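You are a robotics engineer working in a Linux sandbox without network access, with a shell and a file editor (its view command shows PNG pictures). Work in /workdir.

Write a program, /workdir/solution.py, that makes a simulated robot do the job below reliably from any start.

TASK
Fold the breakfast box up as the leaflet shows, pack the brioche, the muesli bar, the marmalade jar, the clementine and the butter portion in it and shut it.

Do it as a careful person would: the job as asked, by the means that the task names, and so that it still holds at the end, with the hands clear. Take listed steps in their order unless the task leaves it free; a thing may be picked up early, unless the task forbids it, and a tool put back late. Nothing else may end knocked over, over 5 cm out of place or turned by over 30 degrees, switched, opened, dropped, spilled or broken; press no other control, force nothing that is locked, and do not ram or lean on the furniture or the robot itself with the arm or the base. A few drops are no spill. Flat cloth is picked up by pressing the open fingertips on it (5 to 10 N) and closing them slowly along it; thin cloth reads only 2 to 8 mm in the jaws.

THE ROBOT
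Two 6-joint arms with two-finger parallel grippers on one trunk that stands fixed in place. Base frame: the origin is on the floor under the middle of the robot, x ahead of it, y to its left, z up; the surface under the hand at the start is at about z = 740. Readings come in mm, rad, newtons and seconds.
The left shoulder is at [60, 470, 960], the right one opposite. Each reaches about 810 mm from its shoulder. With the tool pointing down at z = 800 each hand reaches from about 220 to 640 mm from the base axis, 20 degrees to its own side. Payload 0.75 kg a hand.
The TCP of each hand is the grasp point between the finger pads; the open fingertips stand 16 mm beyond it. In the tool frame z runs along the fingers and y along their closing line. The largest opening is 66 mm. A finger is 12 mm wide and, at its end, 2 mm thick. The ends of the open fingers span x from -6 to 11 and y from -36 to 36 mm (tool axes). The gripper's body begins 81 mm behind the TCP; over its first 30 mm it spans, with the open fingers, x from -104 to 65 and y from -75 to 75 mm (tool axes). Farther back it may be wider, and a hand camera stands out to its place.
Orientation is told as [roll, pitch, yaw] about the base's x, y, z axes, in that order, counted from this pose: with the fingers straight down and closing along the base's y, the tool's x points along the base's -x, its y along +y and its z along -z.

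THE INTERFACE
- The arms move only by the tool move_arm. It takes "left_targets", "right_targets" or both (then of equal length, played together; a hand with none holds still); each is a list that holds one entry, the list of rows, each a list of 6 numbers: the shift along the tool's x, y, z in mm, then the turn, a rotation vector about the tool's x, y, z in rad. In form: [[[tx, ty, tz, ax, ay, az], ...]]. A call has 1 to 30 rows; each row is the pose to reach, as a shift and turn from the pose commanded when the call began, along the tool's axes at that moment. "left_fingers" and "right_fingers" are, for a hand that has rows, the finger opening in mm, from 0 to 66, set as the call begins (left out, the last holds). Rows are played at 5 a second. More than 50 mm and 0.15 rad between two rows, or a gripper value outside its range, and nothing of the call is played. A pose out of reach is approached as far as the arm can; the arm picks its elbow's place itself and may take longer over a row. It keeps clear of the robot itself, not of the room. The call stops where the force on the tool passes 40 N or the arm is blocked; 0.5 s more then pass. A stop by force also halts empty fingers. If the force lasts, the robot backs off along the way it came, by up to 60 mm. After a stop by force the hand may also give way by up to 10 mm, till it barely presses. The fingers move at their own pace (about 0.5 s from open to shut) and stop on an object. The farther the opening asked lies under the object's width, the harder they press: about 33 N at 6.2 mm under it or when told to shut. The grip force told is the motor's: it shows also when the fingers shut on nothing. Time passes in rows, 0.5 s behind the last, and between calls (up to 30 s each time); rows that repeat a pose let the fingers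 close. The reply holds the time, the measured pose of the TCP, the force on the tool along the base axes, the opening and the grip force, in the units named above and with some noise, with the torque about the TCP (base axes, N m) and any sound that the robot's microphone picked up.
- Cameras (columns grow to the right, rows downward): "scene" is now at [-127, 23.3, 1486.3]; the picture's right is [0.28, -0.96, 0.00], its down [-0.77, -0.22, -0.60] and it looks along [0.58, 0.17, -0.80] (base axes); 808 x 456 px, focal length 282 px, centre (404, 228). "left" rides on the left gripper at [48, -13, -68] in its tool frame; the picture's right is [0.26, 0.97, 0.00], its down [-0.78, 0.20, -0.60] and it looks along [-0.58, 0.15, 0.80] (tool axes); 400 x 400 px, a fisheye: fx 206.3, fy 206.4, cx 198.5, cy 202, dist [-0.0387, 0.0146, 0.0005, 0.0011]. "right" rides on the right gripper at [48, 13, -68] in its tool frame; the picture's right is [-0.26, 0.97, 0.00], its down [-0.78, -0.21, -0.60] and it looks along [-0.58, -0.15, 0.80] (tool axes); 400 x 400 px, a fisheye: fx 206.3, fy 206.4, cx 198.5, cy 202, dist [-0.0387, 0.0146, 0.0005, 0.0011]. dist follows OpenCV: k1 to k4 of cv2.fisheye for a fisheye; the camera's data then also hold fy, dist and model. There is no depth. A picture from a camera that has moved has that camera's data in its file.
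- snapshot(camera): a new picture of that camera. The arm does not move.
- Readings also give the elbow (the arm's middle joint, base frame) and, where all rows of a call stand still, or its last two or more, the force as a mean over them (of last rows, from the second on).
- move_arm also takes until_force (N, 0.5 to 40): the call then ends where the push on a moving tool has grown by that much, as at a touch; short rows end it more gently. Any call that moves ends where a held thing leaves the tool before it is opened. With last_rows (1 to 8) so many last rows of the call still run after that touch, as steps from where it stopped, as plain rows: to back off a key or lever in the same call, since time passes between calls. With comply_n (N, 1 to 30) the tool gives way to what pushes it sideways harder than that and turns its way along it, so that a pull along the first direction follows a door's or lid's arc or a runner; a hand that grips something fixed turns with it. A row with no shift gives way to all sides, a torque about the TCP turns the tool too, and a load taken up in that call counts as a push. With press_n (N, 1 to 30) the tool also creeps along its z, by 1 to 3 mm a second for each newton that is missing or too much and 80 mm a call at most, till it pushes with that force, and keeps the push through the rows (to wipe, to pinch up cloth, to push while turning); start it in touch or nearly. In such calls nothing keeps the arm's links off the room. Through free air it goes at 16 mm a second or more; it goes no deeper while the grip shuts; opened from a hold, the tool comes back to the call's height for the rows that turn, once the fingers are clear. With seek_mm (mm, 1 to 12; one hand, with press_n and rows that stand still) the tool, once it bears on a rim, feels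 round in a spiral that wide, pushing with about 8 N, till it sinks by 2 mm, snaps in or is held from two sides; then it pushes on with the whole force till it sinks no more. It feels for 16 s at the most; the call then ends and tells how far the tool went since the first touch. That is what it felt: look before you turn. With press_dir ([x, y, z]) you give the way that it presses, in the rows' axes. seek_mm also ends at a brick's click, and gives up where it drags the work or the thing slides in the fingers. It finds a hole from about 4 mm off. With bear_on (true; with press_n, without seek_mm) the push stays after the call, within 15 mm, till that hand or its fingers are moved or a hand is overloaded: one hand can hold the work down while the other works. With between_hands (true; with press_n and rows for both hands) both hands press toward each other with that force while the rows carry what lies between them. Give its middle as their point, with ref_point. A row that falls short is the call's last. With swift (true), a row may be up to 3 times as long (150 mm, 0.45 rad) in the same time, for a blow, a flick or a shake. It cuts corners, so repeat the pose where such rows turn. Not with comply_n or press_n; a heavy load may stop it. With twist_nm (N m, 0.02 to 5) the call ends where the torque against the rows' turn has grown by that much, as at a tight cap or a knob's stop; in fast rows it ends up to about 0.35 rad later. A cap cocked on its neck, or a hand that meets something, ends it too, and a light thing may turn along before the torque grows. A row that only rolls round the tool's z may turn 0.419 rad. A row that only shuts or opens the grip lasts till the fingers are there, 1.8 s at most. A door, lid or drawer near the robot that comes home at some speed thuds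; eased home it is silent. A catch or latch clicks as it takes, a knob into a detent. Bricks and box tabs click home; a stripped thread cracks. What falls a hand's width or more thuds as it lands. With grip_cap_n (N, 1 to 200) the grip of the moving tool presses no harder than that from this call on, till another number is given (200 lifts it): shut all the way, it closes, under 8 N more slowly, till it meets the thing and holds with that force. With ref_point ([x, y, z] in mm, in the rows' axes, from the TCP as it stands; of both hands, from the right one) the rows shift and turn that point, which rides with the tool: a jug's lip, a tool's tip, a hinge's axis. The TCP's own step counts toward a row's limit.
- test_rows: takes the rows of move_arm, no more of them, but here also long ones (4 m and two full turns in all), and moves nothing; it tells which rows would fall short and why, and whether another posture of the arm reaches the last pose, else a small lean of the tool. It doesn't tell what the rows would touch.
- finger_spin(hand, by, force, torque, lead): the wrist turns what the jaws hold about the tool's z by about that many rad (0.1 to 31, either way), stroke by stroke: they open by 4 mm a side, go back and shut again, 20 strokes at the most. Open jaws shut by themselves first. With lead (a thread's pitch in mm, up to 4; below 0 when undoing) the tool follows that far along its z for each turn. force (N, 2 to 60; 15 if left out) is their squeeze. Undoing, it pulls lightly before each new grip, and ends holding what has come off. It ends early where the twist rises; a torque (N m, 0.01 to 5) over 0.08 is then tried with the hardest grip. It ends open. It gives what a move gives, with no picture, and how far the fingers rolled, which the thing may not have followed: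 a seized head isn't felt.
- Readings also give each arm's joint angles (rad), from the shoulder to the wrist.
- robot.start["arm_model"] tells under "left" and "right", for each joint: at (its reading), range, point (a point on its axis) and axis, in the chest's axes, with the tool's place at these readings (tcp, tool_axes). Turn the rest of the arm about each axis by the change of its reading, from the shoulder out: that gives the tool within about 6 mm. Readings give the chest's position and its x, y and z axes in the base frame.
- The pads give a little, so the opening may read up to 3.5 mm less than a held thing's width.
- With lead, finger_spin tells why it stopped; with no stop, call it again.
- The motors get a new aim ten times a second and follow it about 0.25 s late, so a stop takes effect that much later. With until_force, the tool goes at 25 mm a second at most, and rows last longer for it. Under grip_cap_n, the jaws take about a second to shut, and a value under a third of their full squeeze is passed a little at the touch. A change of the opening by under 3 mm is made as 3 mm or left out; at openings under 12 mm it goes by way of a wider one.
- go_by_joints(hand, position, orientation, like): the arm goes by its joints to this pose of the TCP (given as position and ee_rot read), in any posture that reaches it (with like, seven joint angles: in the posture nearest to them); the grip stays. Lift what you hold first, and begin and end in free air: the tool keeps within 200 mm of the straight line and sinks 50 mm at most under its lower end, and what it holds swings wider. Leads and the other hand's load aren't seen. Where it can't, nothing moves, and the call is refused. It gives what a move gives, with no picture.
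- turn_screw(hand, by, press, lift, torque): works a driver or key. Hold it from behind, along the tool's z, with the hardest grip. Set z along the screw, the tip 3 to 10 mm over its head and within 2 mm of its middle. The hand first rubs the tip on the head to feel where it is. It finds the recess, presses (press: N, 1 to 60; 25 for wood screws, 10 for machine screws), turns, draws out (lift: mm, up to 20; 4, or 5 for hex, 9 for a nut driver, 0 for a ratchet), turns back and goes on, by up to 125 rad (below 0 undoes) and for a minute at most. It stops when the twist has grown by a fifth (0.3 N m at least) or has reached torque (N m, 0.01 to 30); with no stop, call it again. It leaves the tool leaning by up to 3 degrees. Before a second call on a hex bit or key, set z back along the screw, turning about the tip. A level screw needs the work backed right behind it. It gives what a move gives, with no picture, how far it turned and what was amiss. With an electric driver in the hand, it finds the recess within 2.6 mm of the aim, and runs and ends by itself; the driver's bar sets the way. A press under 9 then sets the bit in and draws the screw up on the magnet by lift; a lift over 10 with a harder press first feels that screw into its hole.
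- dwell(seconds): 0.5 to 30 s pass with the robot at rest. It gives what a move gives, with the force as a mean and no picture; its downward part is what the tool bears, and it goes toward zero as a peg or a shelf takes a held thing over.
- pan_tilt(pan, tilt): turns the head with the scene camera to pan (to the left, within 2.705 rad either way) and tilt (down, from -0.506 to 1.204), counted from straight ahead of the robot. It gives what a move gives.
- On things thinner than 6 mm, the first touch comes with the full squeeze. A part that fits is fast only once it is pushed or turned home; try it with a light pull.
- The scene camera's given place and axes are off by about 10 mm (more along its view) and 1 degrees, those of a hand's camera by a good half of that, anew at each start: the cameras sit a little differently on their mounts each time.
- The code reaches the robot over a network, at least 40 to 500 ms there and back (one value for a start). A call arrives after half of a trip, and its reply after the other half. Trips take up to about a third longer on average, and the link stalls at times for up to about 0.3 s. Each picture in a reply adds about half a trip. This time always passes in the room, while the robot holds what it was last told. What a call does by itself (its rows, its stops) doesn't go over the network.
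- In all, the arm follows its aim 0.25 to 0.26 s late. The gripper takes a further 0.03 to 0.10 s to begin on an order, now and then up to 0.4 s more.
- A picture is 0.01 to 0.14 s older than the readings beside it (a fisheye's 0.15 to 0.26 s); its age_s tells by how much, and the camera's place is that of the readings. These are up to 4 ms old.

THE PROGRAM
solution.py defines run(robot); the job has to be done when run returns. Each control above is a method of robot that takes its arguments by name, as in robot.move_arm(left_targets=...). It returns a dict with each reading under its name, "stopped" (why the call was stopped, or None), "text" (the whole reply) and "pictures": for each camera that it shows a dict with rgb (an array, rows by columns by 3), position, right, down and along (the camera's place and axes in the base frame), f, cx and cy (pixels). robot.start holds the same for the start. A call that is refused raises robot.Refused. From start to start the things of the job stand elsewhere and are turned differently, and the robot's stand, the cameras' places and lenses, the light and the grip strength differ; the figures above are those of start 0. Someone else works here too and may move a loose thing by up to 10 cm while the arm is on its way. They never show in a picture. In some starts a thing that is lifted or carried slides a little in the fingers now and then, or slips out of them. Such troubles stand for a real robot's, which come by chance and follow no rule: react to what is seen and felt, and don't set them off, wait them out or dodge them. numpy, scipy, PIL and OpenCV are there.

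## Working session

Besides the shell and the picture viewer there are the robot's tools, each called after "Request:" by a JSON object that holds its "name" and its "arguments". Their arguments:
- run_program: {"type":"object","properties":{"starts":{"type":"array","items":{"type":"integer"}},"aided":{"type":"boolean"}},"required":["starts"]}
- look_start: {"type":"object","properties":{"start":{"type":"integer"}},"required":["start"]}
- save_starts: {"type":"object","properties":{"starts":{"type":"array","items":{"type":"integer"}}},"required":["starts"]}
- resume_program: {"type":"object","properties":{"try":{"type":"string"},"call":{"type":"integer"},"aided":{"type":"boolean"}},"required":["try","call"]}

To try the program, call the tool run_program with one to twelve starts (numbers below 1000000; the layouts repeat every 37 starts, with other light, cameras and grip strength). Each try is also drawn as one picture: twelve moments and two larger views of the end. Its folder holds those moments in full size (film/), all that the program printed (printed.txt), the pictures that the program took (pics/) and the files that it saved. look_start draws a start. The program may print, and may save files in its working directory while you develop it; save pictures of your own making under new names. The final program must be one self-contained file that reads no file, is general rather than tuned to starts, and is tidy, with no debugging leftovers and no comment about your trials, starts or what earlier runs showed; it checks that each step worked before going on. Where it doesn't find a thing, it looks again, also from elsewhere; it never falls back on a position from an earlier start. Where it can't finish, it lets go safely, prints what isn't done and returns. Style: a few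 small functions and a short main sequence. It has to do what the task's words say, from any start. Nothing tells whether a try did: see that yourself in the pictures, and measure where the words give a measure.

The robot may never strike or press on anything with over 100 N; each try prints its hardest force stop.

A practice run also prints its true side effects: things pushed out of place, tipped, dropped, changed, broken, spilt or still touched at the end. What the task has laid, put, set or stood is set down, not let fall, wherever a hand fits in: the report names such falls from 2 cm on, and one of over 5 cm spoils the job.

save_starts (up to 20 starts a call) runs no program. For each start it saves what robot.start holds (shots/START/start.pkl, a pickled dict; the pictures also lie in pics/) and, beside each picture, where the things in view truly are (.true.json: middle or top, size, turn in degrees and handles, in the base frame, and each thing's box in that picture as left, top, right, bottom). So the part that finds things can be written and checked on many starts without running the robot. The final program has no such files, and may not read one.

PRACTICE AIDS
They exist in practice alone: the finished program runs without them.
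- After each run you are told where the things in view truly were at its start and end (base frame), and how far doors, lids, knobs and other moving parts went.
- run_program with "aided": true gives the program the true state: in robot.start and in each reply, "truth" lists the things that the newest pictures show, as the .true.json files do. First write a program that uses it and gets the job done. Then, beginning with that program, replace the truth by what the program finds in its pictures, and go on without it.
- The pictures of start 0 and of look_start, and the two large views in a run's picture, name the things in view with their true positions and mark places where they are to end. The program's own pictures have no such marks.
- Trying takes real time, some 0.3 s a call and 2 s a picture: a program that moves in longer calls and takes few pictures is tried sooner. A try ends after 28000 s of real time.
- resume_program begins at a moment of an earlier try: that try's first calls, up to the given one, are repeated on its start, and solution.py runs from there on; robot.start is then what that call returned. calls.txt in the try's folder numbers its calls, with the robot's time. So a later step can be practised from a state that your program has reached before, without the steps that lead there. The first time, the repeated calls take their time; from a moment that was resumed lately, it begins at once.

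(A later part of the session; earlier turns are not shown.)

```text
truly, parts that move: breakfast box right side turns from 90 (shut) to 0 (open) degrees: 0 at the start, -0.4 to 144 on the way, 89.6 at the end; breakfast box back wall turns from 90 (shut) to 0 (open) degrees: -0 at the start, -1.3 to 87.9 on the way, 87.9 at the end; breakfast box right back ear turns from 90 (shut) to 0 (open) degrees: 0 at the start, -19.6 to 149.4 on the way, 89.5 at the end; breakfast box front wall turns from 90 (shut) to 0 (open) degrees: -0 at the start, -1.8 to 91.2 on the way, 89.6 at the end; breakfast box right front ear turns from 90 (shut) to 0 (open) degrees: -0 at the start, -17.6 to 149.8 on the way, 89.6 at the end; breakfast box left side turns from 90 (shut) to 0 (open) degrees: 0 at the start, 0 to 145.6 on the way, 89.6 at the end; breakfast box wall top turns from 90 (shut) to 0 (open) degrees: -0 at the start, -0.4 to 93.2 on the way, 79.3 at the end; breakfast box inner wall turns from 90 (shut) to 0 (open) degrees: -0 at the start, -0.2 to 119.3 on the way, 99.9 at the end
The box is folded, packed and shut.

start 211: the program ran to its end; ended at 1846 s after 710 calls; force stops 0; side effects: none; picture: runs/148_start211/film.png
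truly, at the start (base frame, mm): breakfast box middle [423.0, -117.0, 741.0], turned 168.0 degrees; brioche middle [413.0, 219.0, 757.0], turned -7.0 degrees; breakfast box inside top [422.0, -119.0, 743.0], turned 168.0 degrees; muesli bar middle [411.0, 337.0, 749.0], turned 127.0 degrees; marmalade jar middle [664.0, 177.0, 760.0], turned 74.0 degrees; clementine middle [554.0, 393.0, 759.0], turned 70.0 degrees; butter portion middle [271.0, 197.0, 748.0], turned 11.0 degrees; breakfast box right front ear middle [320.0, 30.0, 741.0], turned to -0.0 degrees (shut 90.0, open 0.0); breakfast box right side middle [295.0, -90.0, 741.0], turned to 0.0 degrees (shut 90.0, open 0.0); breakfast box front wall middle [449.0, 6.0, 741.0], turned to -0.0 degrees (shut 90.0, open 0.0); breakfast box wall top middle [455.0, 38.0, 741.0], turned to -0.0 degrees (shut 90.0, open 0.0); breakfast box inner wall middle [462.0, 69.0, 741.0], turned to -0.0 degrees (shut 90.0, open 0.0); breakfast box right back ear middle [270.0, -210.0, 741.0], turned to 0.0 degrees (shut 90.0, open 0.0); breakfast box back wall middle [397.0, -240.0, 741.0], turned to -0.0 degrees (shut 90.0, open 0.0); breakfast box left front ear middle [576.0, -24.0, 741.0], turned to -0.0 degrees (shut 90.0, open 0.0); breakfast box left side middle [551.0, -144.0, 741.0], turned to 0.0 degrees (shut 90.0, open 0.0)
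truly, at the end (base frame, mm): breakfast box middle [398.0, -86.0, 741.0], turned -173.0 degrees; brioche middle [386.0, -148.0, 760.0], turned 7.0 degrees; breakfast box inside top [398.0, -87.0, 743.0], turned -173.0 degrees; muesli bar middle [386.0, -84.0, 752.0], turned 6.0 degrees; marmalade jar middle [436.0, -33.0, 763.0], turned 51.0 degrees; clementine middle [348.0, -40.0, 762.0], turned 83.0 degrees; butter portion middle [465.0, -113.0, 751.0], turned -83.0 degrees; breakfast box back wall middle [410.0, -182.0, 771.0], turned to 89.9 degrees (shut 90.0, open 0.0); breakfast box right back ear middle [337.0, -187.0, 771.0], turned to 89.6 degrees (shut 90.0, open 0.0); breakfast box left back ear middle [481.0, -170.0, 771.0], turned to 89.6 degrees (shut 90.0, open 0.0); name card middle [376.0, 701.0, 766.0], turned -85.0 degrees; breakfast box lid middle [398.0, -91.0, 796.0], turned to 92.2 degrees (shut 90.0, open 0.0); name card middle [328.0, 696.0, 766.0], turned -85.0 degrees; card holder middle [352.0, 699.0, 748.0], turned -85.0 degrees
truly, parts that move: breakfast box right front ear turns from 90 (shut) to 0 (open) degrees: -0 at the start, -20.7 to 149.3 on the way, 89.6 at the end; breakfast box right side turns from 90 (shut) to 0 (open) degrees: 0 at the start, -0.2 to 145.2 on the way, 89.7 at the end; breakfast box front wall turns from 90 (shut) to 0 (open) degrees: -0 at the start, -2.5 to 91 on the way, 89.6 at the end; breakfast box wall top turns from 90 (shut) to 0 (open) degrees: -0 at the start, -0.9 to 94.4 on the way, 81.8 at the end; breakfast box inner wall turns from 90 (shut) to 0 (open) degrees: -0 at the start, -0.7 to 114 on the way, 97.4 at the end; breakfast box right back ear turns from 90 (shut) to 0 (open) degrees: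 0 at the start, -22.4 to 149.8 on the way, 89.6 at the end; breakfast box back wall turns from 90 (shut) to 0 (open) degrees: -0 at the start, -0.8 to 90.4 on the way, 89.9 at the end; breakfast box left front ear turns from 90 (shut) to 0 (open) degrees: -0 at the start, -20.6 to 145.1 on the way, 89.6 at the end
The box is folded, packed and shut.

start 216: the program ran to its end; ended at 1580 s after 671 calls; force stops 0; side effects: none; picture: runs/148_start216/film.png
truly, at the start (base frame, mm): breakfast box middle [419.0, -119.0, 741.0], turned -162.0 degrees; brioche middle [455.0, 224.0, 757.0], turned -90.0 degrees; breakfast box inside top [419.0, -120.0, 743.0], turned -162.0 degrees; muesli bar middle [647.0, 191.0, 749.0], turned -177.0 degrees; marmalade jar middle [519.0, 369.0, 760.0], turned 130.0 degrees; clementine middle [316.0, 364.0, 759.0], turned 117.0 degrees; butter portion middle [259.0, 217.0, 748.0], turned 110.0 degrees; breakfast box front wall middle [380.0, 1.0, 741.0], turned to -0.0 degrees (shut 90.0, open 0.0); breakfast box wall top middle [370.0, 32.0, 741.0], turned to -0.0 degrees (shut 90.0, open 0.0); breakfast box right front ear middle [257.0, -42.0, 741.0], turned to -0.0 degrees (shut 90.0, open 0.0); breakfast box inner wall middle [361.0, 62.0, 741.0], turned to -0.0 degrees (shut 90.0, open 0.0); breakfast box right side middle [294.0, -159.0, 741.0], turned to 0.0 degrees (shut 90.0, open 0.0); breakfast box left front ear middle [505.0, 38.0, 741.0], turned to -0.0 degrees (shut 90.0, open 0.0); breakfast box left side middle [543.0, -79.0, 741.0], turned to 0.0 degrees (shut 90.0, open 0.0); breakfast box back wall middle [457.0, -239.0, 741.0], turned to -0.0 degrees (shut 90.0, open 0.0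); breakfast box right back ear middle [332.0, -275.0, 741.0], turned to 0.0 degrees (shut 90.0, open 0.0)
truly, at the end (base frame, mm): breakfast box middle [416.0, -90.0, 741.0], turned -167.0 degrees; brioche middle [419.0, -150.0, 760.0], turned 13.0 degrees; breakfast box inside top [417.0, -92.0, 743.0], turned -167.0 degrees; muesli bar middle [404.0, -89.0, 752.0], turned 14.0 degrees; marmalade jar middle [449.0, -32.0, 763.0], turned 142.0 degrees; clementine middle [362.0, -47.0, 762.0], turned -80.0 degrees; butter portion middle [491.0, -113.0, 751.0], turned 104.0 degrees; breakfast box right back ear middle [368.0, -198.0, 771.0], turned to 89.5 degrees (shut 90.0, open 0.0); breakfast box back wall middle [439.0, -185.0, 771.0], turned to 87.8 degrees (shut 90.0, open 0.0); breakfast box left back ear middle [508.0, -164.0, 771.0], turned to 89.5 degrees (shut 90.0, open 0.0); breakfast box lid middle [418.0, -97.0, 799.0], turned to 92.5 degrees (shut 90.0, open 0.0); name card middle [385.0, 703.0, 766.0], turned -87.0 degrees; name card middle [337.0, 701.0, 766.0], turned -87.0 degrees; breakfast box right lid wing middle [323.0, -116.0, 776.0], turned to 89.6 degrees (shut 90.0, open 0.0); card holder middle [361.0, 702.0, 748.0], turned -87.0 degrees; breakfast box right side middle [317.0, -113.0, 771.0], turned to 89.6 degrees (shut 90.0, open 0.0)
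truly, parts that move: breakfast box front wall turns from 90 (shut) to 0 (open) degrees: -0 at the start, -3.3 to 91.2 on the way, 89.6 at the end; breakfast box wall top turns from 90 (shut) to 0 (open) degrees: -0 at the start, -1.6 to 93.9 on the way, 78.7 at the end; breakfast box right front ear turns from 90 (shut) to 0 (open) degrees: -0 at the start, -16.9 to 149.5 on the way, 89.6 at the end; breakfast box inner wall turns from 90 (shut) to 0 (open) degrees: -0 at the start, -1.3 to 119 on the way, 100.5 at the end; breakfast box right side turns from 90 (shut) to 0 (open) degrees: 0 at the start, -0.1 to 143.8 on the way, 89.6 at the end; breakfast box left front ear turns from 90 (shut) to 0 (open) degrees: -0 at the start, -21.8 to 149.3 on the way, 89.6 at the end; breakfast box left side turns from 90 (shut) to 0 (open) degrees: 0 at the start, -0.1 to 145.7 on the way, 89.6 at the end; breakfast box back wall turns from 90 (shut) to 0 (open) degrees: -0 at the start, -0.7 to 88 on the way, 87.8 at the end
The box is folded, packed and shut.

start 220: the program ran to its end; ended at 1925 s after 733 calls; force stops 1, the hardest at 40 N; side effects: none; picture: runs/148_start220/film.png
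truly, at the start (base frame, mm): breakfast box middle [432.0, -177.0, 741.0], turned -164.0 degrees; brioche middle [327.0, 107.0, 757.0], turned 86.0 degrees; breakfast box inside top [433.0, -178.0, 743.0], turned -164.0 degrees; muesli bar middle [444.0, 116.0, 749.0], turned 12.0 degrees; marmalade jar middle [604.0, 47.0, 760.0], turned 10.0 degrees; clementine middle [466.0, 262.0, 759.0], turned 22.0 degrees; butter portion middle [243.0, 132.0, 748.0], turned -105.0 degrees; breakfast box inner wall middle [381.0, 6.0, 741.0], turned to -0.0 degrees (shut 90.0, open 0.0); breakfast box right front ear middle [274.0, -94.0, 741.0], turned to -0.0 degrees (shut 90.0, open 0.0); breakfast box wall top middle [390.0, -24.0, 741.0], turned to -0.0 degrees (shut 90.0, open 0.0); breakfast box front wall middle [399.0, -56.0, 741.0], turned to -0.0 degrees (shut 90.0, open 0.0); breakfast box right side middle [306.0, -212.0, 741.0], turned to 0.0 degrees (shut 90.0, open 0.0); breakfast box left front ear middle [525.0, -24.0, 741.0], turned to -0.0 degrees (shut 90.0, open 0.0); breakfast box right back ear middle [340.0, -330.0, 741.0], turned to 0.0 degrees (shut 90.0, open 0.0); breakfast box back wall middle [466.0, -298.0, 741.0], turned to -0.0 degrees (shut 90.0, open 0.0); breakfast box left side middle [558.0, -142.0, 741.0], turned to 0.0 degrees (shut 90.0, open 0.0)
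truly, at the end (base frame, mm): breakfast box inside top [418.0, -189.0, 743.0], turned 180.0 degrees; breakfast box back wall middle [418.0, -285.0, 771.0], turned to 87.9 degrees (shut 90.0, open 0.0); breakfast box left back ear middle [491.0, -281.0, 771.0], turned to 89.5 degrees (shut 90.0, open 0.0); breakfast box right back ear middle [346.0, -281.0, 771.0], turned to 89.5 degrees (shut 90.0, open 0.0); breakfast box lid middle [418.0, -195.0, 796.0], turned to 94.1 degrees (shut 90.0, open 0.0); name card middle [347.0, 610.0, 766.0], turned -85.0 degrees; name card middle [300.0, 606.0, 766.0], turned -85.0 degrees; breakfast box left lid wing middle [516.0, -192.0, 773.0], turned to 89.1 degrees (shut 90.0, open 0.0); breakfast box right lid wing middle [321.0, -192.0, 773.0], turned to 88.6 degrees (shut 90.0, open 0.0); breakfast box left side middle [520.0, -188.0, 771.0], turned to 89.6 degrees (shut 90.0, open 0.0); card holder middle [324.0, 608.0, 748.0], turned -85.0 degrees; breakfast box right side middle [317.0, -187.0, 771.0], turned to 89.6 degrees (shut 90.0, open 0.0); hopper lid middle [462.0, 637.0, 756.0], turned -85.0 degrees; breakfast box wall top middle [419.0, -94.0, 800.0], turned to 79.6 degrees (shut 90.0, open 0.0); leaflet middle [740.0, -254.0, 873.0], turned -80.0 degrees; breakfast box lid flap middle [419.0, -102.0, 768.0], turned to 85.7 degrees (shut 90.0, open 0.0)
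truly, parts that move: breakfast box inner wall turns from 90 (shut) to 0 (open) degrees: -0 at the start, -0.7 to 116.9 on the way, 99.6 at the end; breakfast box right front ear turns from 90 (shut) to 0 (open) degrees: -0 at the start, -24.6 to 149.5 on the way, 89.6 at the end; breakfast box wall top turns from 90 (shut) to 0 (open) degrees: -0 at the start, -0.9 to 92.2 on the way, 79.6 at the end; breakfast box front wall turns from 90 (shut) to 0 (open) degrees: -0 at the start, -2.5 to 91.1 on the way, 89.6 at the end; breakfast box right side turns from 90 (shut) to 0 (open) degrees: 0 at the start, -0.2 to 146 on the way, 89.6 at the end; breakfast box left front ear turns from 90 (shut) to 0 (open) degrees: -0 at the start, -21.4 to 149.7 on the way, 89.6 at the end; breakfast box right back ear turns from 90 (shut) to 0 (open) degrees: 0 at the start, -22.9 to 149.3 on the way, 89.5 at the end; breakfast box back wall turns from 90 (shut) to 0 (open) degrees: -0 at the start, -1.4 to 87.9 on the way, 87.9 at the end
The box is folded, packed and shut.

start 185: the program ran to its end; ended at 1721 s after 693 calls; force stops 0; side effects: none; picture: runs/148_start185/film.png
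truly, at the start (base frame, mm): breakfast box middle [353.0, -138.0, 741.0], turned 149.0 degrees; brioche middle [341.0, 111.0, 757.0], turned -94.0 degrees; breakfast box inside top [353.0, -139.0, 743.0], turned 149.0 degrees; muesli bar middle [425.0, 137.0, 749.0], turned -75.0 degrees; marmalade jar middle [556.0, 177.0, 760.0], turned 20.0 degrees; clementine middle [549.0, 100.0, 759.0], turned 31.0 degrees; butter portion middle [258.0, 223.0, 748.0], turned -97.0 degrees; breakfast box front wall middle [417.0, -30.0, 741.0], turned to -0.0 degrees (shut 90.0, open 0.0); breakfast box right front ear middle [303.0, 34.0, 741.0], turned to -0.0 degrees (shut 90.0, open 0.0); breakfast box wall top middle [434.0, -2.0, 741.0], turned to -0.0 degrees (shut 90.0, open 0.0); breakfast box right side middle [241.0, -72.0, 741.0], turned to 0.0 degrees (shut 90.0, open 0.0); breakfast box inner wall middle [450.0, 26.0, 741.0], turned to -0.0 degrees (shut 90.0, open 0.0); breakfast box left front ear middle [528.0, -99.0, 741.0], turned to -0.0 degrees (shut 90.0, open 0.0); breakfast box left side middle [466.0, -204.0, 741.0], turned to 0.0 degrees (shut 90.0, open 0.0); breakfast box back wall middle [290.0, -246.0, 741.0], turned to -0.0 degrees (shut 90.0, open 0.0); breakfast box right back ear middle [179.0, -177.0, 741.0], turned to 0.0 degrees (shut 90.0, open 0.0)
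truly, at the end (base frame, mm): breakfast box inside top [393.0, -163.0, 743.0], turned -180.0 degrees; breakfast box back wall middle [394.0, -259.0, 771.0], turned to 87.8 degrees (shut 90.0, open 0.0); breakfast box left back ear middle [466.0, -254.0, 771.0], turned to 89.5 degrees (shut 90.0, open 0.0); name card middle [387.0, 575.0, 766.0], turned -91.0 degrees; name card middle [339.0, 576.0, 766.0], turned -91.0 degrees; breakfast box right back ear middle [321.0, -255.0, 771.0], turned to 89.5 degrees (shut 90.0, open 0.0); card holder middle [363.0, 576.0, 748.0], turned -91.0 degrees; breakfast box lid middle [393.0, -168.0, 799.0], turned to 92.5 degrees (shut 90.0, open 0.0); hopper lid middle [503.0, 590.0, 756.0], turned -91.0 degrees; breakfast box left lid wing middle [490.0, -164.0, 776.0], turned to 89.1 degrees (shut 90.0, open 0.0); breakfast box left side middle [495.0, -160.0, 771.0], turned to 89.6 degrees (shut 90.0, open 0.0); leaflet middle [696.0, -224.0, 873.0], turned -90.0 degrees; breakfast box right lid wing middle [296.0, -165.0, 776.0], turned to 89.7 degrees (shut 90.0, open 0.0); breakfast box right side middle [291.0, -161.0, 771.0], turned to 89.5 degrees (shut 90.0, open 0.0); cereal hopper middle [520.0, 723.0, 789.0], turned -91.0 degrees; cereal chute middle [411.0, 745.0, 782.0], turned -91.0 degrees
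truly, parts that move: breakfast box front wall turns from 90 (shut) to 0 (open) degrees: -0 at the start, -2.2 to 91.1 on the way, 89.6 at the end; breakfast box right front ear turns from 90 (shut) to 0 (open) degrees: -0 at the start, -23.8 to 150.1 on the way, 89.6 at the end; breakfast box wall top turns from 90 (shut) to 0 (open) degrees: -0 at the start, -0.1 to 93 on the way, 81.2 at the end; breakfast box right side turns from 90 (shut) to 0 (open) degrees: 0 at the start, 0 to 146 on the way, 89.5 at the end; breakfast box inner wall turns from 90 (shut) to 0 (open) degrees: -0 at the start, -0 to 118.3 on the way, 98.1 at the end; breakfast box left front ear turns from 90 (shut) to 0 (open) degrees: -0 at the start, -22.1 to 147.7 on the way, 89.6 at the end; breakfast box left side turns from 90 (shut) to 0 (open) degrees: 0 at the start, -0.1 to 145.8 on the way, 89.6 at the end; breakfast box back wall turns from 90 (shut) to 0 (open) degrees: -0 at the start, -1.8 to 88.9 on the way, 87.8 at the end
The box is folded, packed and shut.

start 187: the program ran to its end; ended at 1478 s after 625 calls; force stops 1, the hardest at 40 N; side effects: none; picture: runs/148_start187/film.png
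truly, at the start (base frame, mm): breakfast box middle [338.0, -170.0, 741.0], turned -179.0 degrees; brioche middle [429.0, 167.0, 757.0], turned 120.0 degrees; breakfast box inside top [338.0, -171.0, 743.0], turned -179.0 degrees; muesli bar middle [643.0, 125.0, 749.0], turned 101.0 degrees; marmalade jar middle [527.0, 84.0, 760.0], turned -26.0 degrees; clementine middle [575.0, -78.0, 759.0], turned 104.0 degrees; butter portion middle [275.0, 125.0, 748.0], turned -152.0 degrees; breakfast box inner wall middle [334.0, 20.0, 741.0], turned to -0.0 degrees (shut 90.0, open 0.0); breakfast box front wall middle [335.0, -44.0, 741.0], turned to -0.0 degrees (shut 90.0, open 0.0); breakfast box wall top middle [335.0, -11.0, 741.0], turned to -0.0 degrees (shut 90.0, open 0.0); breakfast box right side middle [208.0, -173.0, 741.0], turned to 0.0 degrees (shut 90.0, open 0.0); breakfast box right front ear middle [205.0, -50.0, 741.0], turned to -0.0 degrees (shut 90.0, open 0.0); breakfast box left side middle [469.0, -166.0, 741.0], turned to 0.0 degrees (shut 90.0, open 0.0); breakfast box left front ear middle [466.0, -44.0, 741.0], turned to -0.0 degrees (shut 90.0, open 0.0); breakfast box back wall middle [341.0, -295.0, 741.0], turned to -0.0 degrees (shut 90.0, open 0.0); breakfast box right back ear middle [211.0, -295.0, 741.0], turned to 0.0 degrees (shut 90.0, open 0.0)
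truly, at the end (base frame, mm): breakfast box inside top [386.0, -166.0, 743.0], turned 180.0 degrees; breakfast box back wall middle [386.0, -262.0, 771.0], turned to 87.8 degrees (shut 90.0, open 0.0); breakfast box left back ear middle [458.0, -258.0, 771.0], turned to 89.5 degrees (shut 90.0, open 0.0); name card middle [462.0, 575.0, 766.0], turned -94.0 degrees; name card middle [414.0, 578.0, 766.0], turned -94.0 degrees; breakfast box right back ear middle [313.0, -257.0, 771.0], turned to 89.5 degrees (shut 90.0, open 0.0); card holder middle [438.0, 577.0, 748.0], turned -94.0 degrees; breakfast box lid middle [386.0, -171.0, 801.0], turned to 91.3 degrees (shut 90.0, open 0.0); breakfast box left lid wing middle [483.0, -167.0, 778.0], turned to 88.8 degrees (shut 90.0, open 0.0); hopper lid middle [578.0, 583.0, 756.0], turned -94.0 degrees; breakfast box left side middle [487.0, -164.0, 771.0], turned to 89.6 degrees (shut 90.0, open 0.0); breakfast box right lid wing middle [289.0, -167.0, 778.0], turned to 90.9 degrees (shut 90.0, open 0.0); breakfast box right side middle [284.0, -164.0, 771.0], turned to 89.7 degrees (shut 90.0, open 0.0); breakfast box wall top middle [386.0, -71.0, 800.0], turned to 86.7 degrees (shut 90.0, open 0.0)
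truly, parts that move: breakfast box inner wall turns from 90 (shut) to 0 (open) degrees: -0 at the start, -0.2 to 110.9 on the way, 92.6 at the end; breakfast box front wall turns from 90 (shut) to 0 (open) degrees: -0 at the start, -2 to 90.5 on the way, 89.5 at the end; breakfast box wall top turns from 90 (shut) to 0 (open) degrees: -0 at the start, -0.4 to 94.5 on the way, 86.7 at the end; breakfast box right side turns from 90 (shut) to 0 (open) degrees: 0 at the start, -0.1 to 145.4 on the way, 89.7 at the end; breakfast box right front ear turns from 90 (shut) to 0 (open) degrees: -0 at the start, -21.2 to 150.1 on the way, 89.6 at the end; breakfast box left side turns from 90 (shut) to 0 (open) degrees: 0 at the start, -0.1 to 145.5 on the way, 89.6 at the end; breakfast box left front ear turns from 90 (shut) to 0 (open) degrees: -0 at the start, -21.3 to 144.9 on the way, 89.6 at the end; breakfast box back wall turns from 90 (shut) to 0 (open) degrees: -0 at the start, -0.9 to 90.4 on the way, 87.8 at the end
The box is folded, packed and shut.
```

```bash
cd /workdir; cat /tmp/m139.py; python /tmp/m139.py 148; for d in runs/148_*; do echo $d $(wc -l < $d/printed.txt); done
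```

```text
import cv2, numpy as np, glob, sys, json
run=sys.argv[1]
ims=[]
for d in sorted(glob.glob(f'/workdir/runs/{run}_start*')):
    fs=sorted(glob.glob(d+'/pics/*_scene.png'), key=lambda f:int(f.split('/')[-1].split('_')[0]))
    print(d,[f.split('/')[-1][:4] for f in fs[-4:]])
    for f in (fs[-2],fs[-1]):
        im=cv2.imread(f)[170:380,230:600]
        im=cv2.resize(im,(480,272),interpolation=cv2.INTER_CUBIC)
        cv2.putText(im,d[-3:]+' '+f.split('/')[-1][:4],(3,15),0,.5,(0,0,255)); ims.append(im)
while len(ims)%4: ims.append(ims[0]*0)
cv2.imwrite('/tmp/o.png',np.vstack([np.hstack(ims[i:i+4]) for i in range(0,len(ims),4)]))
/workdir/runs/148_start185 ['705_', '706_', '713_', '726_']
/workdir/runs/148_start186 ['740_', '747_', '754_', '768_']
/workdir/runs/148_start187 ['640_', '641_', '646_', '659_']
/workdir/runs/148_start192 ['695_', '696_', '703_', '716_']
/workdir/runs/148_start205 ['709_', '710_', '716_', '729_']
/workdir/runs/148_start209 ['731_', '738_', '745_', '759_']
/workdir/runs/148_start211 ['717_', '724_', '730_', '743_']
/workdir/runs/148_start216 ['676_', '683_', '689_', '703_']
/workdir/runs/148_start217 ['674_', '675_', '681_', '694_']
/workdir/runs/148_start220 ['745_', '746_', '752_', '765_']
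/workdir/runs/148_start221 ['734_', '735_', '741_', '754_']
runs/148_start185 1
runs/148_start186 1
runs/148_start187 1
runs/148_start192 1
runs/148_start205 1
runs/148_start209 1
runs/148_start211 1
runs/148_start216 1
runs/148_start217 1
runs/148_start220 1
runs/148_start221 1
```

View /tmp/o.png

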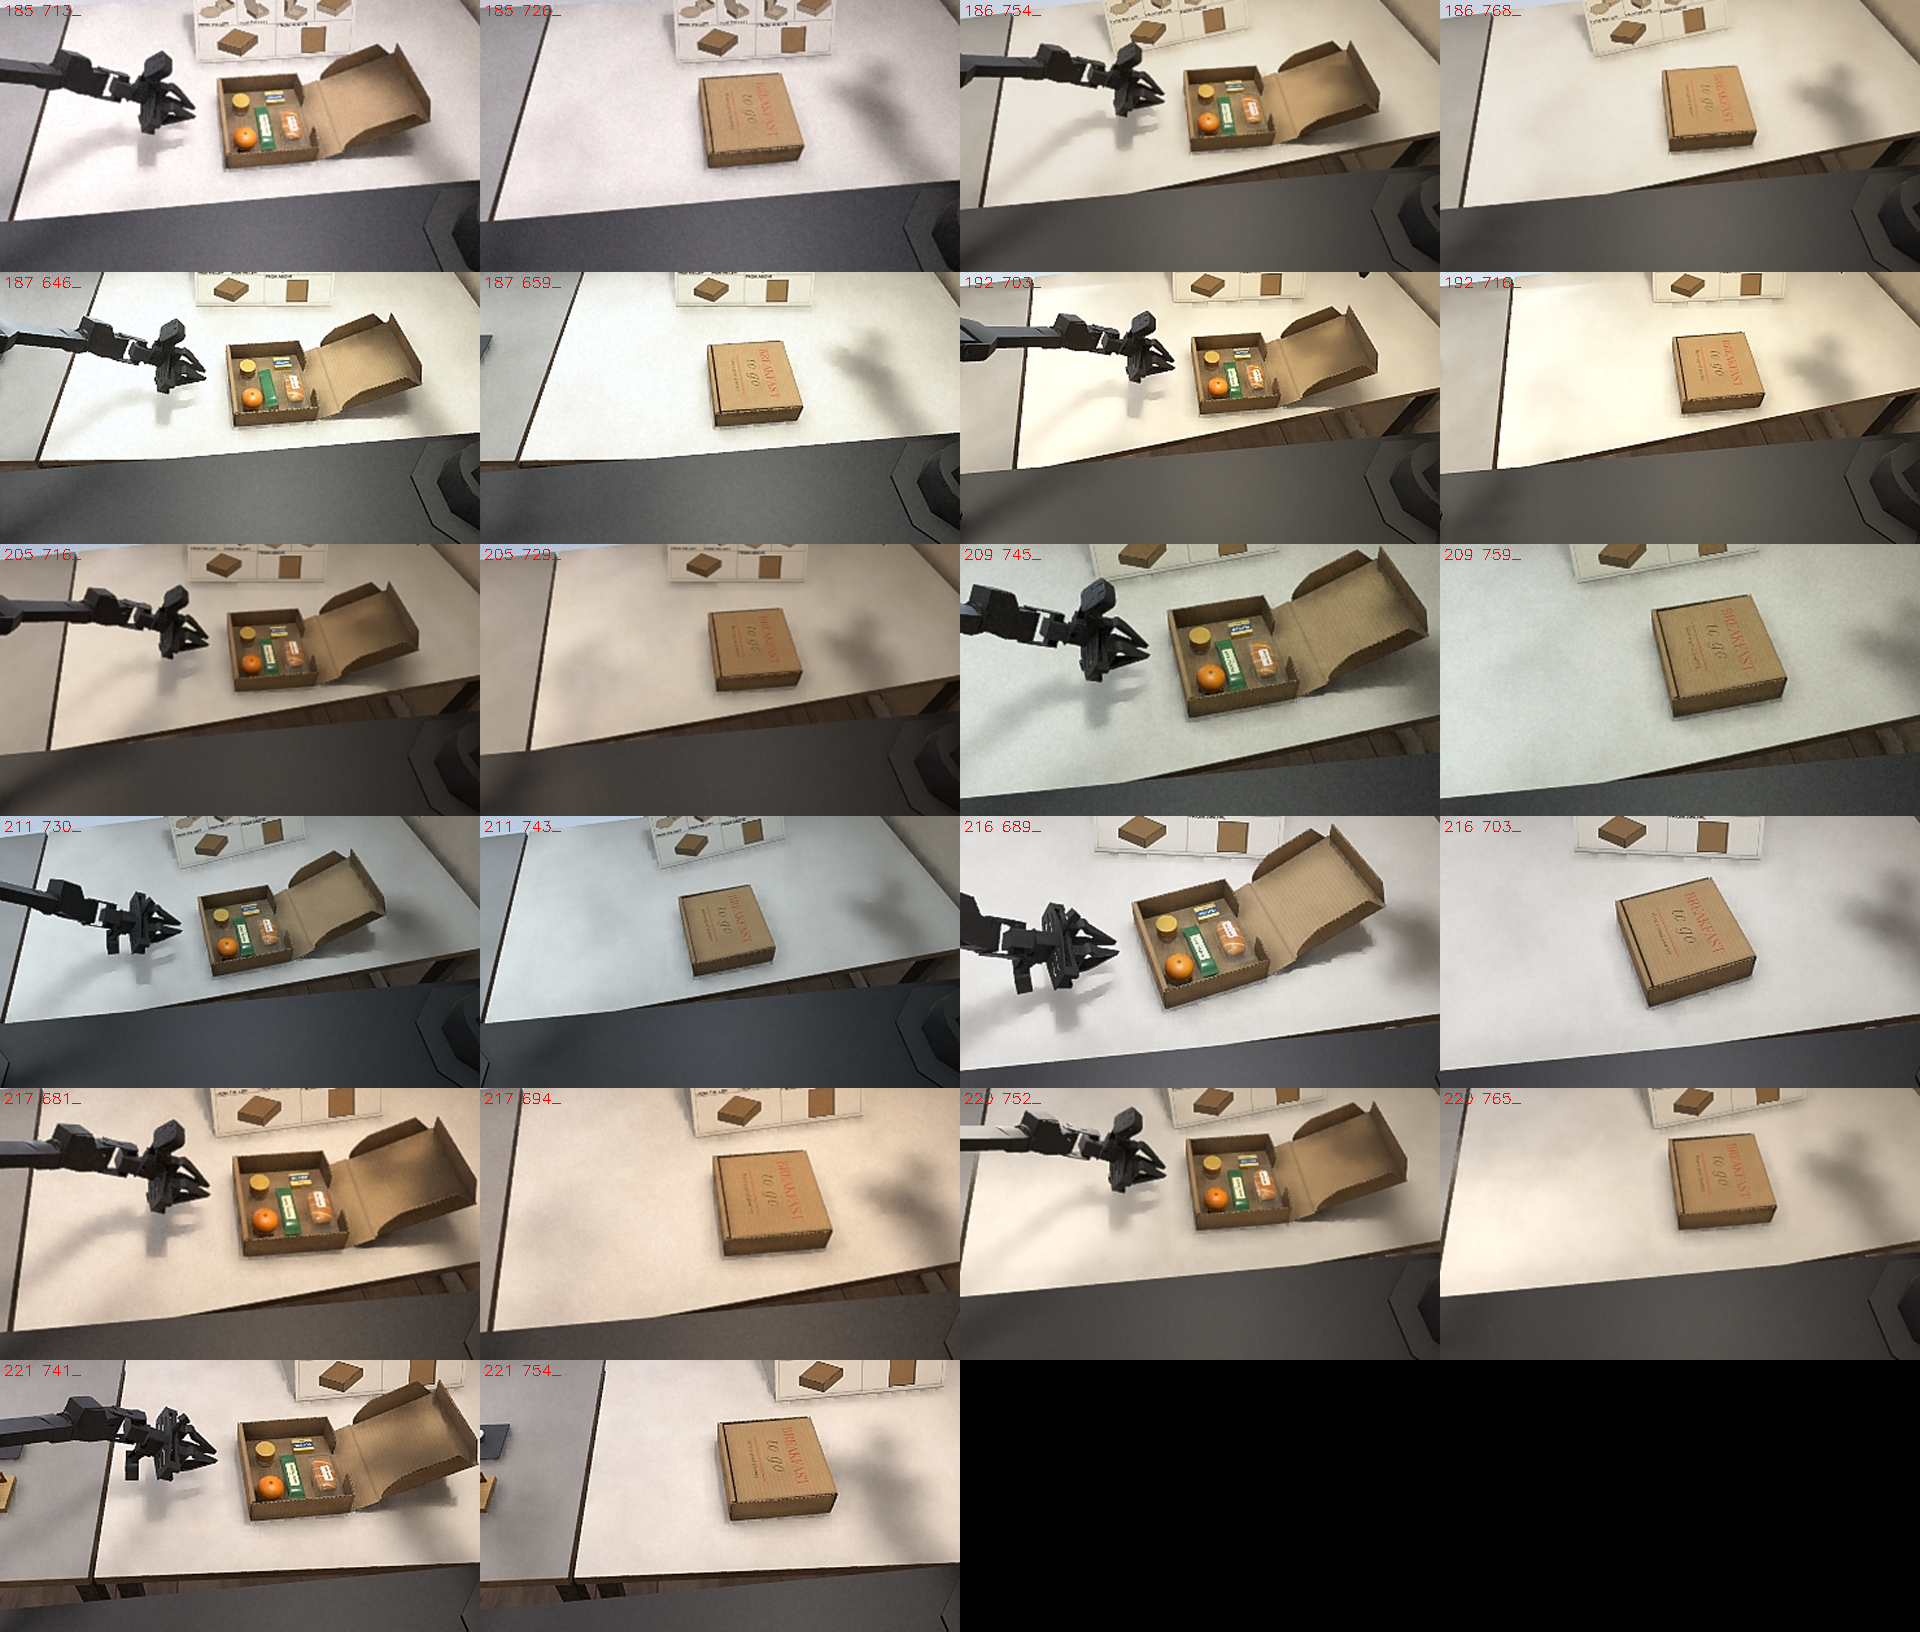

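```bash
cd /workdir; ls runs/148_start187/pics | grep scene.png | tr '\n' ' '; echo; cat dev/vs.py; cat dev/vv.py; tail -150 runs/148_start187/calls.txt | cut -c1-110 | head -150
```

```text
000_scene.png 005_scene.png 045_scene.png 046_scene.png 051_scene.png 064_scene.png 065_scene.png 071_scene.png 081_scene.png 091_scene.png 103_scene.png 107_scene.png 118_scene.png 122_scene.png 134_scene.png 135_scene.png 141_scene.png 148_scene.png 153_scene.png 164_scene.png 165_scene.png 170_scene.png 177_scene.png 182_scene.png 190_scene.png 201_scene.png 212_scene.png 216_scene.png 225_scene.png 229_scene.png 240_scene.png 241_scene.png 245_scene.png 252_scene.png 263_scene.png 275_scene.png 288_scene.png 301_scene.png 312_scene.png 317_scene.png 324_scene.png 329_scene.png 351_scene.png 367_scene.png 379_scene.png 390_scene.png 391_scene.png 396_scene.png 405_scene.png 406_scene.png 411_scene.png 418_scene.png 428_scene.png 433_scene.png 440_scene.png 446_scene.png 454_scene.png 464_scene.png 469_scene.png 476_scene.png 485_scene.png 490_scene.png 497_scene.png 499_scene.png 500_scene.png 512_scene.png 516_scene.png 517_scene.png 529_scene.png 533_scene.png 534_scene.png 548_scene.png 549_scene.png 561_scene.png 565_scene.png 566_scene.png 578_scene.png 579_scene.png 592_scene.png 596_scene.png 597_scene.png 611_scene.png 612_scene.png 623_scene.png 624_scene.png 636_scene.png 640_scene.png 641_scene.png 646_scene.png 659_scene.png 
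import cv2, numpy as np, glob, sys
d = sys.argv[1]; x0, y0, w, h = map(int, sys.argv[2].split(',')); ims = []
for n in sys.argv[3:]:
    f = glob.glob(f'/workdir/runs/{d}/pics/{int(n):03d}_*.png')[0]; im = cv2.imread(f)
    im = cv2.resize(im[y0:y0 + h, x0:x0 + w] if 'scene' in f else im, (440, 440 * h // w), interpolation=cv2.INTER_CUBIC)
    cv2.putText(im, n, (3, 15), 0, .5, (0, 0, 255)); ims.append(im)
while len(ims) % 3: ims.append(ims[0] * 0)
cv2.imwrite('/tmp/o.png', np.vstack([np.hstack(ims[i:i + 3]) for i in range(0, len(ims), 3)]))
import cv2, numpy as np, glob, sys
d = sys.argv[1]; ims = []
for n in sys.argv[2:]:
    f = glob.glob(f'/workdir/runs/{d}/pics/{int(n):03d}_*.png')[0]; im = cv2.imread(f)
    if 'scene' in f: im = cv2.resize(im[130:330, 330:530], (400, 400), interpolation=cv2.INTER_CUBIC)
    cv2.putText(im, n, (3, 15), 0, .5, (0, 255, 255)); ims.append(im)
while len(ims) % 3: ims.append(ims[0] * 0)
cv2.imwrite('/tmp/o.png', np.vstack([np.hstack(ims[i:i + 3]) for i in range(0, len(ims), 3)]))
476 1097.5 s dwell
477 1097.5 s snapshot
478 1097.6 s snapshot
479 1101.7 s move_arm
480 1104.9 s move_arm
481 1108.7 s move_arm
482 1108.7 s snapshot
483 1108.9 s snapshot
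484 1118.5 s move_arm
485 1119.6 s dwell
486 1119.6 s snapshot
487 1121.1 s move_arm
488 1124.0 s move_arm
489 1124.8 s move_arm
490 1128.8 s move_arm
491 1135.4 s move_arm
492 1140.3 s move_arm
493 1141.4 s dwell
494 1141.4 s snapshot
495 1141.5 s snapshot
496 1145.1 s move_arm
497 1148.9 s move_arm
498 1153.0 s move_arm
499 1153.1 s snapshot
500 1153.3 s snapshot
501 1164.0 s move_arm
502 1168.2 s move_arm
503 1169.3 s dwell
504 1169.3 s snapshot
505 1174.3 s move_arm
506 1177.4 s move_arm
507 1178.2 s move_arm
508 1182.2 s move_arm
509 1188.7 s move_arm
510 1190.5 s move_arm
511 1193.7 s move_arm
512 1197.0 s move_arm
513 1201.4 s move_arm
514 1201.5 s snapshot
515 1201.6 s snapshot
516 1209.8 s move_arm
517 1210.9 s dwell
518 1210.9 s snapshot
519 1211.9 s move_arm
520 1214.8 s move_arm
521 1215.6 s move_arm
522 1219.4 s move_arm
523 1226.0 s move_arm
524 1228.1 s move_arm
525 1229.2 s dwell
526 1229.2 s snapshot
527 1229.3 s snapshot
528 1233.5 s move_arm
529 1236.8 s move_arm
530 1240.7 s move_arm
531 1240.8 s snapshot
532 1240.9 s snapshot
533 1249.3 s move_arm
534 1250.4 s dwell
535 1250.4 s snapshot
536 1251.8 s move_arm
537 1254.8 s move_arm
538 1255.5 s move_arm
539 1259.1 s move_arm
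540 1263.3 s move_arm
541 1264.8 s move_arm
542 1268.2 s move_arm
543 1272.4 s move_arm
544 1272.4 s snapshot
545 1272.6 s snapshot
546 1281.4 s move_arm
547 1284.7 s move_arm
548 1285.8 s dwell
549 1285.8 s snapshot
550 1286.8 s move_arm
551 1289.7 s move_arm
552 1290.5 s move_arm
553 1294.7 s move_arm
554 1301.3 s move_arm
555 1303.5 s move_arm
556 1304.5 s dwell
557 1304.6 s snapshot
558 1304.7 s snapshot
559 1308.9 s move_arm
560 1312.2 s move_arm
561 1315.8 s move_arm
562 1315.9 s snapshot
563 1316.0 s snapshot
564 1324.5 s move_arm
565 1328.9 s move_arm
566 1329.9 s dwell
567 1330.0 s snapshot
568 1331.3 s move_arm
569 1334.3 s move_arm
570 1335.2 s move_arm
571 1339.0 s move_arm
572 1345.6 s move_arm
573 1349.6 s move_arm
574 1351.0 s move_arm
575 1354.3 s move_arm
576 1358.3 s move_arm
577 1358.3 s snapshot
578 1358.5 s snapshot
579 1364.4 s move_arm
580 1365.5 s dwell
581 1365.5 s snapshot
582 1367.0 s move_arm
583 1369.9 s move_arm
584 1370.7 s move_arm
585 1374.5 s move_arm
586 1376.8 s move_arm
587 1380.0 s move_arm
588 1384.5 s move_arm
589 1384.5 s snapshot
590 1384.7 s snapshot
591 1390.4 s move_arm
592 1391.5 s dwell
593 1391.5 s snapshot
594 1393.0 s move_arm
595 1396.0 s move_arm
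596 1396.9 s move_arm
597 1400.7 s move_arm
598 1407.3 s move_arm
599 1409.2 s move_arm
600 1410.3 s dwell
601 1410.3 s snapshot
602 1410.4 s snapshot
603 1414.2 s move_arm
604 1417.6 s move_arm
605 1421.1 s move_arm
606 1421.2 s snapshot
607 1423.8 s snapshot
608 1425.3 s move_arm
609 1431.0 s move_arm
610 1432.1 s dwell
611 1432.1 s snapshot
612 1432.2 s snapshot
613 1434.4 s move_arm
614 1440.8 s move_arm
615 1447.3 s move_arm
616 1453.3 s move_arm
617 1457.9 s move_arm
618 1460.1 s move_arm
619 1462.0 s move_arm
620 1463.0 s move_arm
621 1466.2 s move_arm
622 1468.5 s move_arm
623 1471.9 s move_arm
624 1477.5 s move_arm
625 1477.5 s snapshot
```

```bash
cd /workdir; python dev/vs.py 148_start187 260,190,240,160 005 499 533 534 548 549 561 565 566 578 579 592 596 597 611 623 636 640; ls runs/148_start187/pics | grep -E "left.png|right.png" | tail -40 | tr '\n' ' '
```

```text
244_right.png 251_right.png 262_right.png 274_right.png 287_right.png 300_right.png 316_right.png 323_right.png 328_right.png 350_right.png 366_right.png 378_right.png 389_right.png 395_right.png 404_right.png 410_left.png 417_right.png 432_right.png 439_right.png 445_left.png 453_right.png 468_left.png 475_right.png 489_right.png 496_right.png 503_right.png 511_right.png 520_right.png 528_right.png 538_left.png 552_right.png 560_right.png 569_left.png 583_right.png 591_right.png 601_left.png 615_right.png 627_right.png 635_right.png 645_left.png 
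```

View /tmp/o.png

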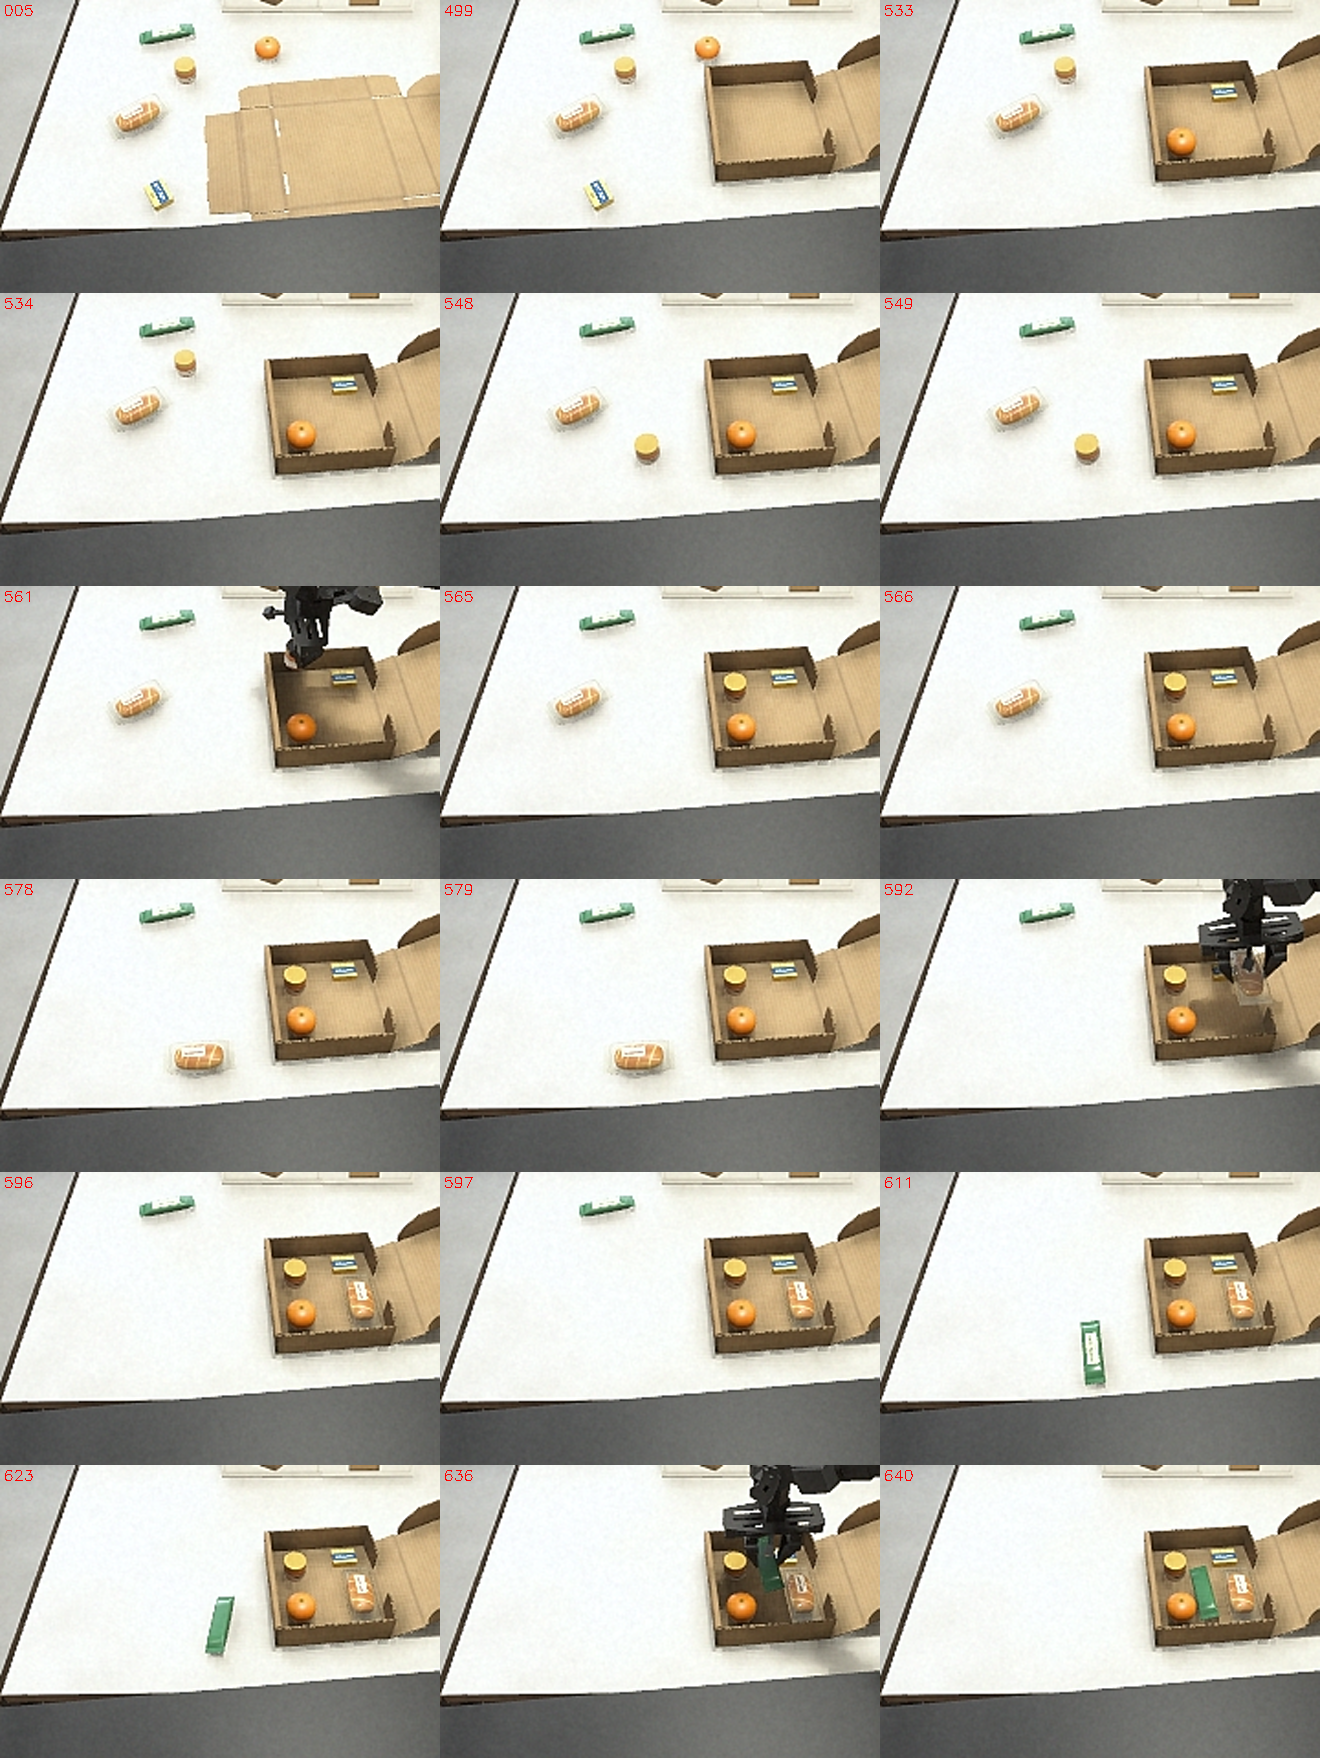

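```bash
cd /workdir; grep -n "^def \|^class \|^# ---" solution.py | sed -n 60,200p; ls dev
```

```text
786:def shift_box(box, views, span):
803:def fit_box(box, views, doubts, reaches):
820:def support(box, views):
831:def likeliest(boxes, views):
836:def track(box, views, ranges):
852:def track_lid(box, view):
859:def likeness(view, colours):
868:def unlike_card(view, box):
876:def find_food(food, view, mask, vacant, middle, span):
891:# ---------------------------------------------------------------- plans: paths of a hand, given the box
893:def outward(name):
898:def turning(box, name, hand, angles):
902:def plan_slide(box):
906:def plan_lift_ear(ear):
912:def plan_lever(ear):
918:def plan_roll_side(side):
923:def plan_fold(name, hand, start, end):
927:def plan_hold(name, hand):
931:def plan_side(side):
937:def plan_ear(ear):
944:# ---------------------------------------------------------------- handling the box
946:def arrive(job, arm, plan, opening, back=60, flip=None, look=True):
956:def take_panel(job, arm, plan, flip=None, ranges={}):
969:def let_go(job, arm, opening=26, back=60):
973:def look_back(job, arm, ranges={}):
984:def place_box(job, tasks, handles, turns=range(-42, 29, 7), later={}):
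1007:def press_blank(job, arm, plan, flip):
1013:def lift_ear(job, ear):
1036:def take_ear(job, arm, plan, flip=None):
1048:def lever_side(job, ear):
1066:def flatten_ear(job, ear):
1078:def roll_side(job, side):
1096:def crease_side(job, side):
1117:def side_handles(*sides):
1121:def raise_side(job, ears):
1135:def raise_sides(job):
1148:def plan_pin(box):
1153:def crease_panel(job, name, plan, seconds, rest):
1173:def fold_ears(job):
1185:# ---------------------------------------------------------------- the front wall
1192:def rocked(box, angle):
1197:def ploughing(box, front, over, opening):
1206:def plan_plough(box):
1210:def plan_steady(box):
1216:def plan_press(y):
1222:def roll_front(job):
1246:def bear_down(body, arm, T, reading):
1259:def reach_ridge(job, y):
1265:def seat_front(job, y):
1275:def latch_front(job, hold):
1295:def front_holds(job, pinched):
1303:def fold_front(job):
1323:# ---------------------------------------------------------------- the back wall and the lid
1325:def plan_hold_front(y, heading):
1329:def plan_tip_back(box):
1335:def plan_wing(wing):
1340:def plan_flap(box):
1350:def raise_back(job):
1366:def fold_lid_edges(job):
1381:def pushing_lid(box, angle):
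1390:def plan_shut(box):
1394:def plan_tuck(box):
1400:def push_lid(job):
1420:def shut_lid(job):
1434:# ---------------------------------------------------------------- packing
1439:def grasps(food, skew=False):
1453:def tray_gap(box, points):
1458:def handling(job, arm, food, frames, hands, widths, awkwardness):
1474:def best_transfer(job, food, arms, targets, skew=False):
1483:def slots(job, food):
1488:def plan_stopover(job, food, arms, taken, onward):
1510:def plan_packing(job, food, arms):
1518:def drag_out(job, food, arm):
1534:def swivel(job, food, arm):
1548:def carry(job, arm, food, start, end):
1565:def close_in(job, food, arm, planner):
1580:def transfer(job, food, arm, planner):
1604:def clear_way(job, taken):
1620:def plan_corners(box):
1624:def food_astray(job):
1633:def pack(job):
1656:# ---------------------------------------------------------------- the job
1658:def outlooks(arm, target):
1668:class Job:
1754:def stand_clear(job):
1763:def attempt(job, step, tries=3):
1782:def run(robot):
aid.py
all.pkl
an10.py
an9.py
armdata.pkl
armfit.py
armfit2.py
callof.py
dbg.py
e1.py
e10.py
e11.py
e12.py
e13.py
e14.py
e15.py
e16.py
e17.py
e18.py
e19.py
e2.py
e20.py
e21.py
e22.py
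e23.py
e24.py
e25.py
e26.py
e27.py
e28.py
e29.py
e3.py
e30.py
e31.py
e32.py
e33.py
e34.py
e35.py
e36.py
e37.py
e38.py
e39.py
e4.py
e40.py
e41.py
e42.py
e43.py
e44.py
e45.py
e46.py
e47.py
e48.py
e49.py
e5.py
e50.py
e51.py
e52.py
e53.py
e54.py
e55.py
e56.py
e57.py
e58.py
e59.py
e6.py
e7.py
e70.py
e71.py
e72.py
e73.py
e8.py
e9.py
e_cal.py
f1.py
fingfit.py
fitshape.py
flatfit.py
kin.py
lay.py
lib0.py
mont.py
off.py
p0_head.py
p1_arm.py
p2_box.py
p2b_food.py
p3_room.py
p4_see.py
p5_fold.py
p6_front.py
p7_lid.py
p7b_pack.py
p8_job.py
p9_run.py
plan0.py
rep.py
rooms.pkl
st71.py
sub.py
t1.py
t_cal.py
t_cal2.py
t_clear.py
t_food.py
t_food2.py
t_in.py
t_lay.py
t_pack.py
t_track.py
t_wing.py
t_zone.py
top.py
v.py
vis0.py
vs.py
vv.py
```

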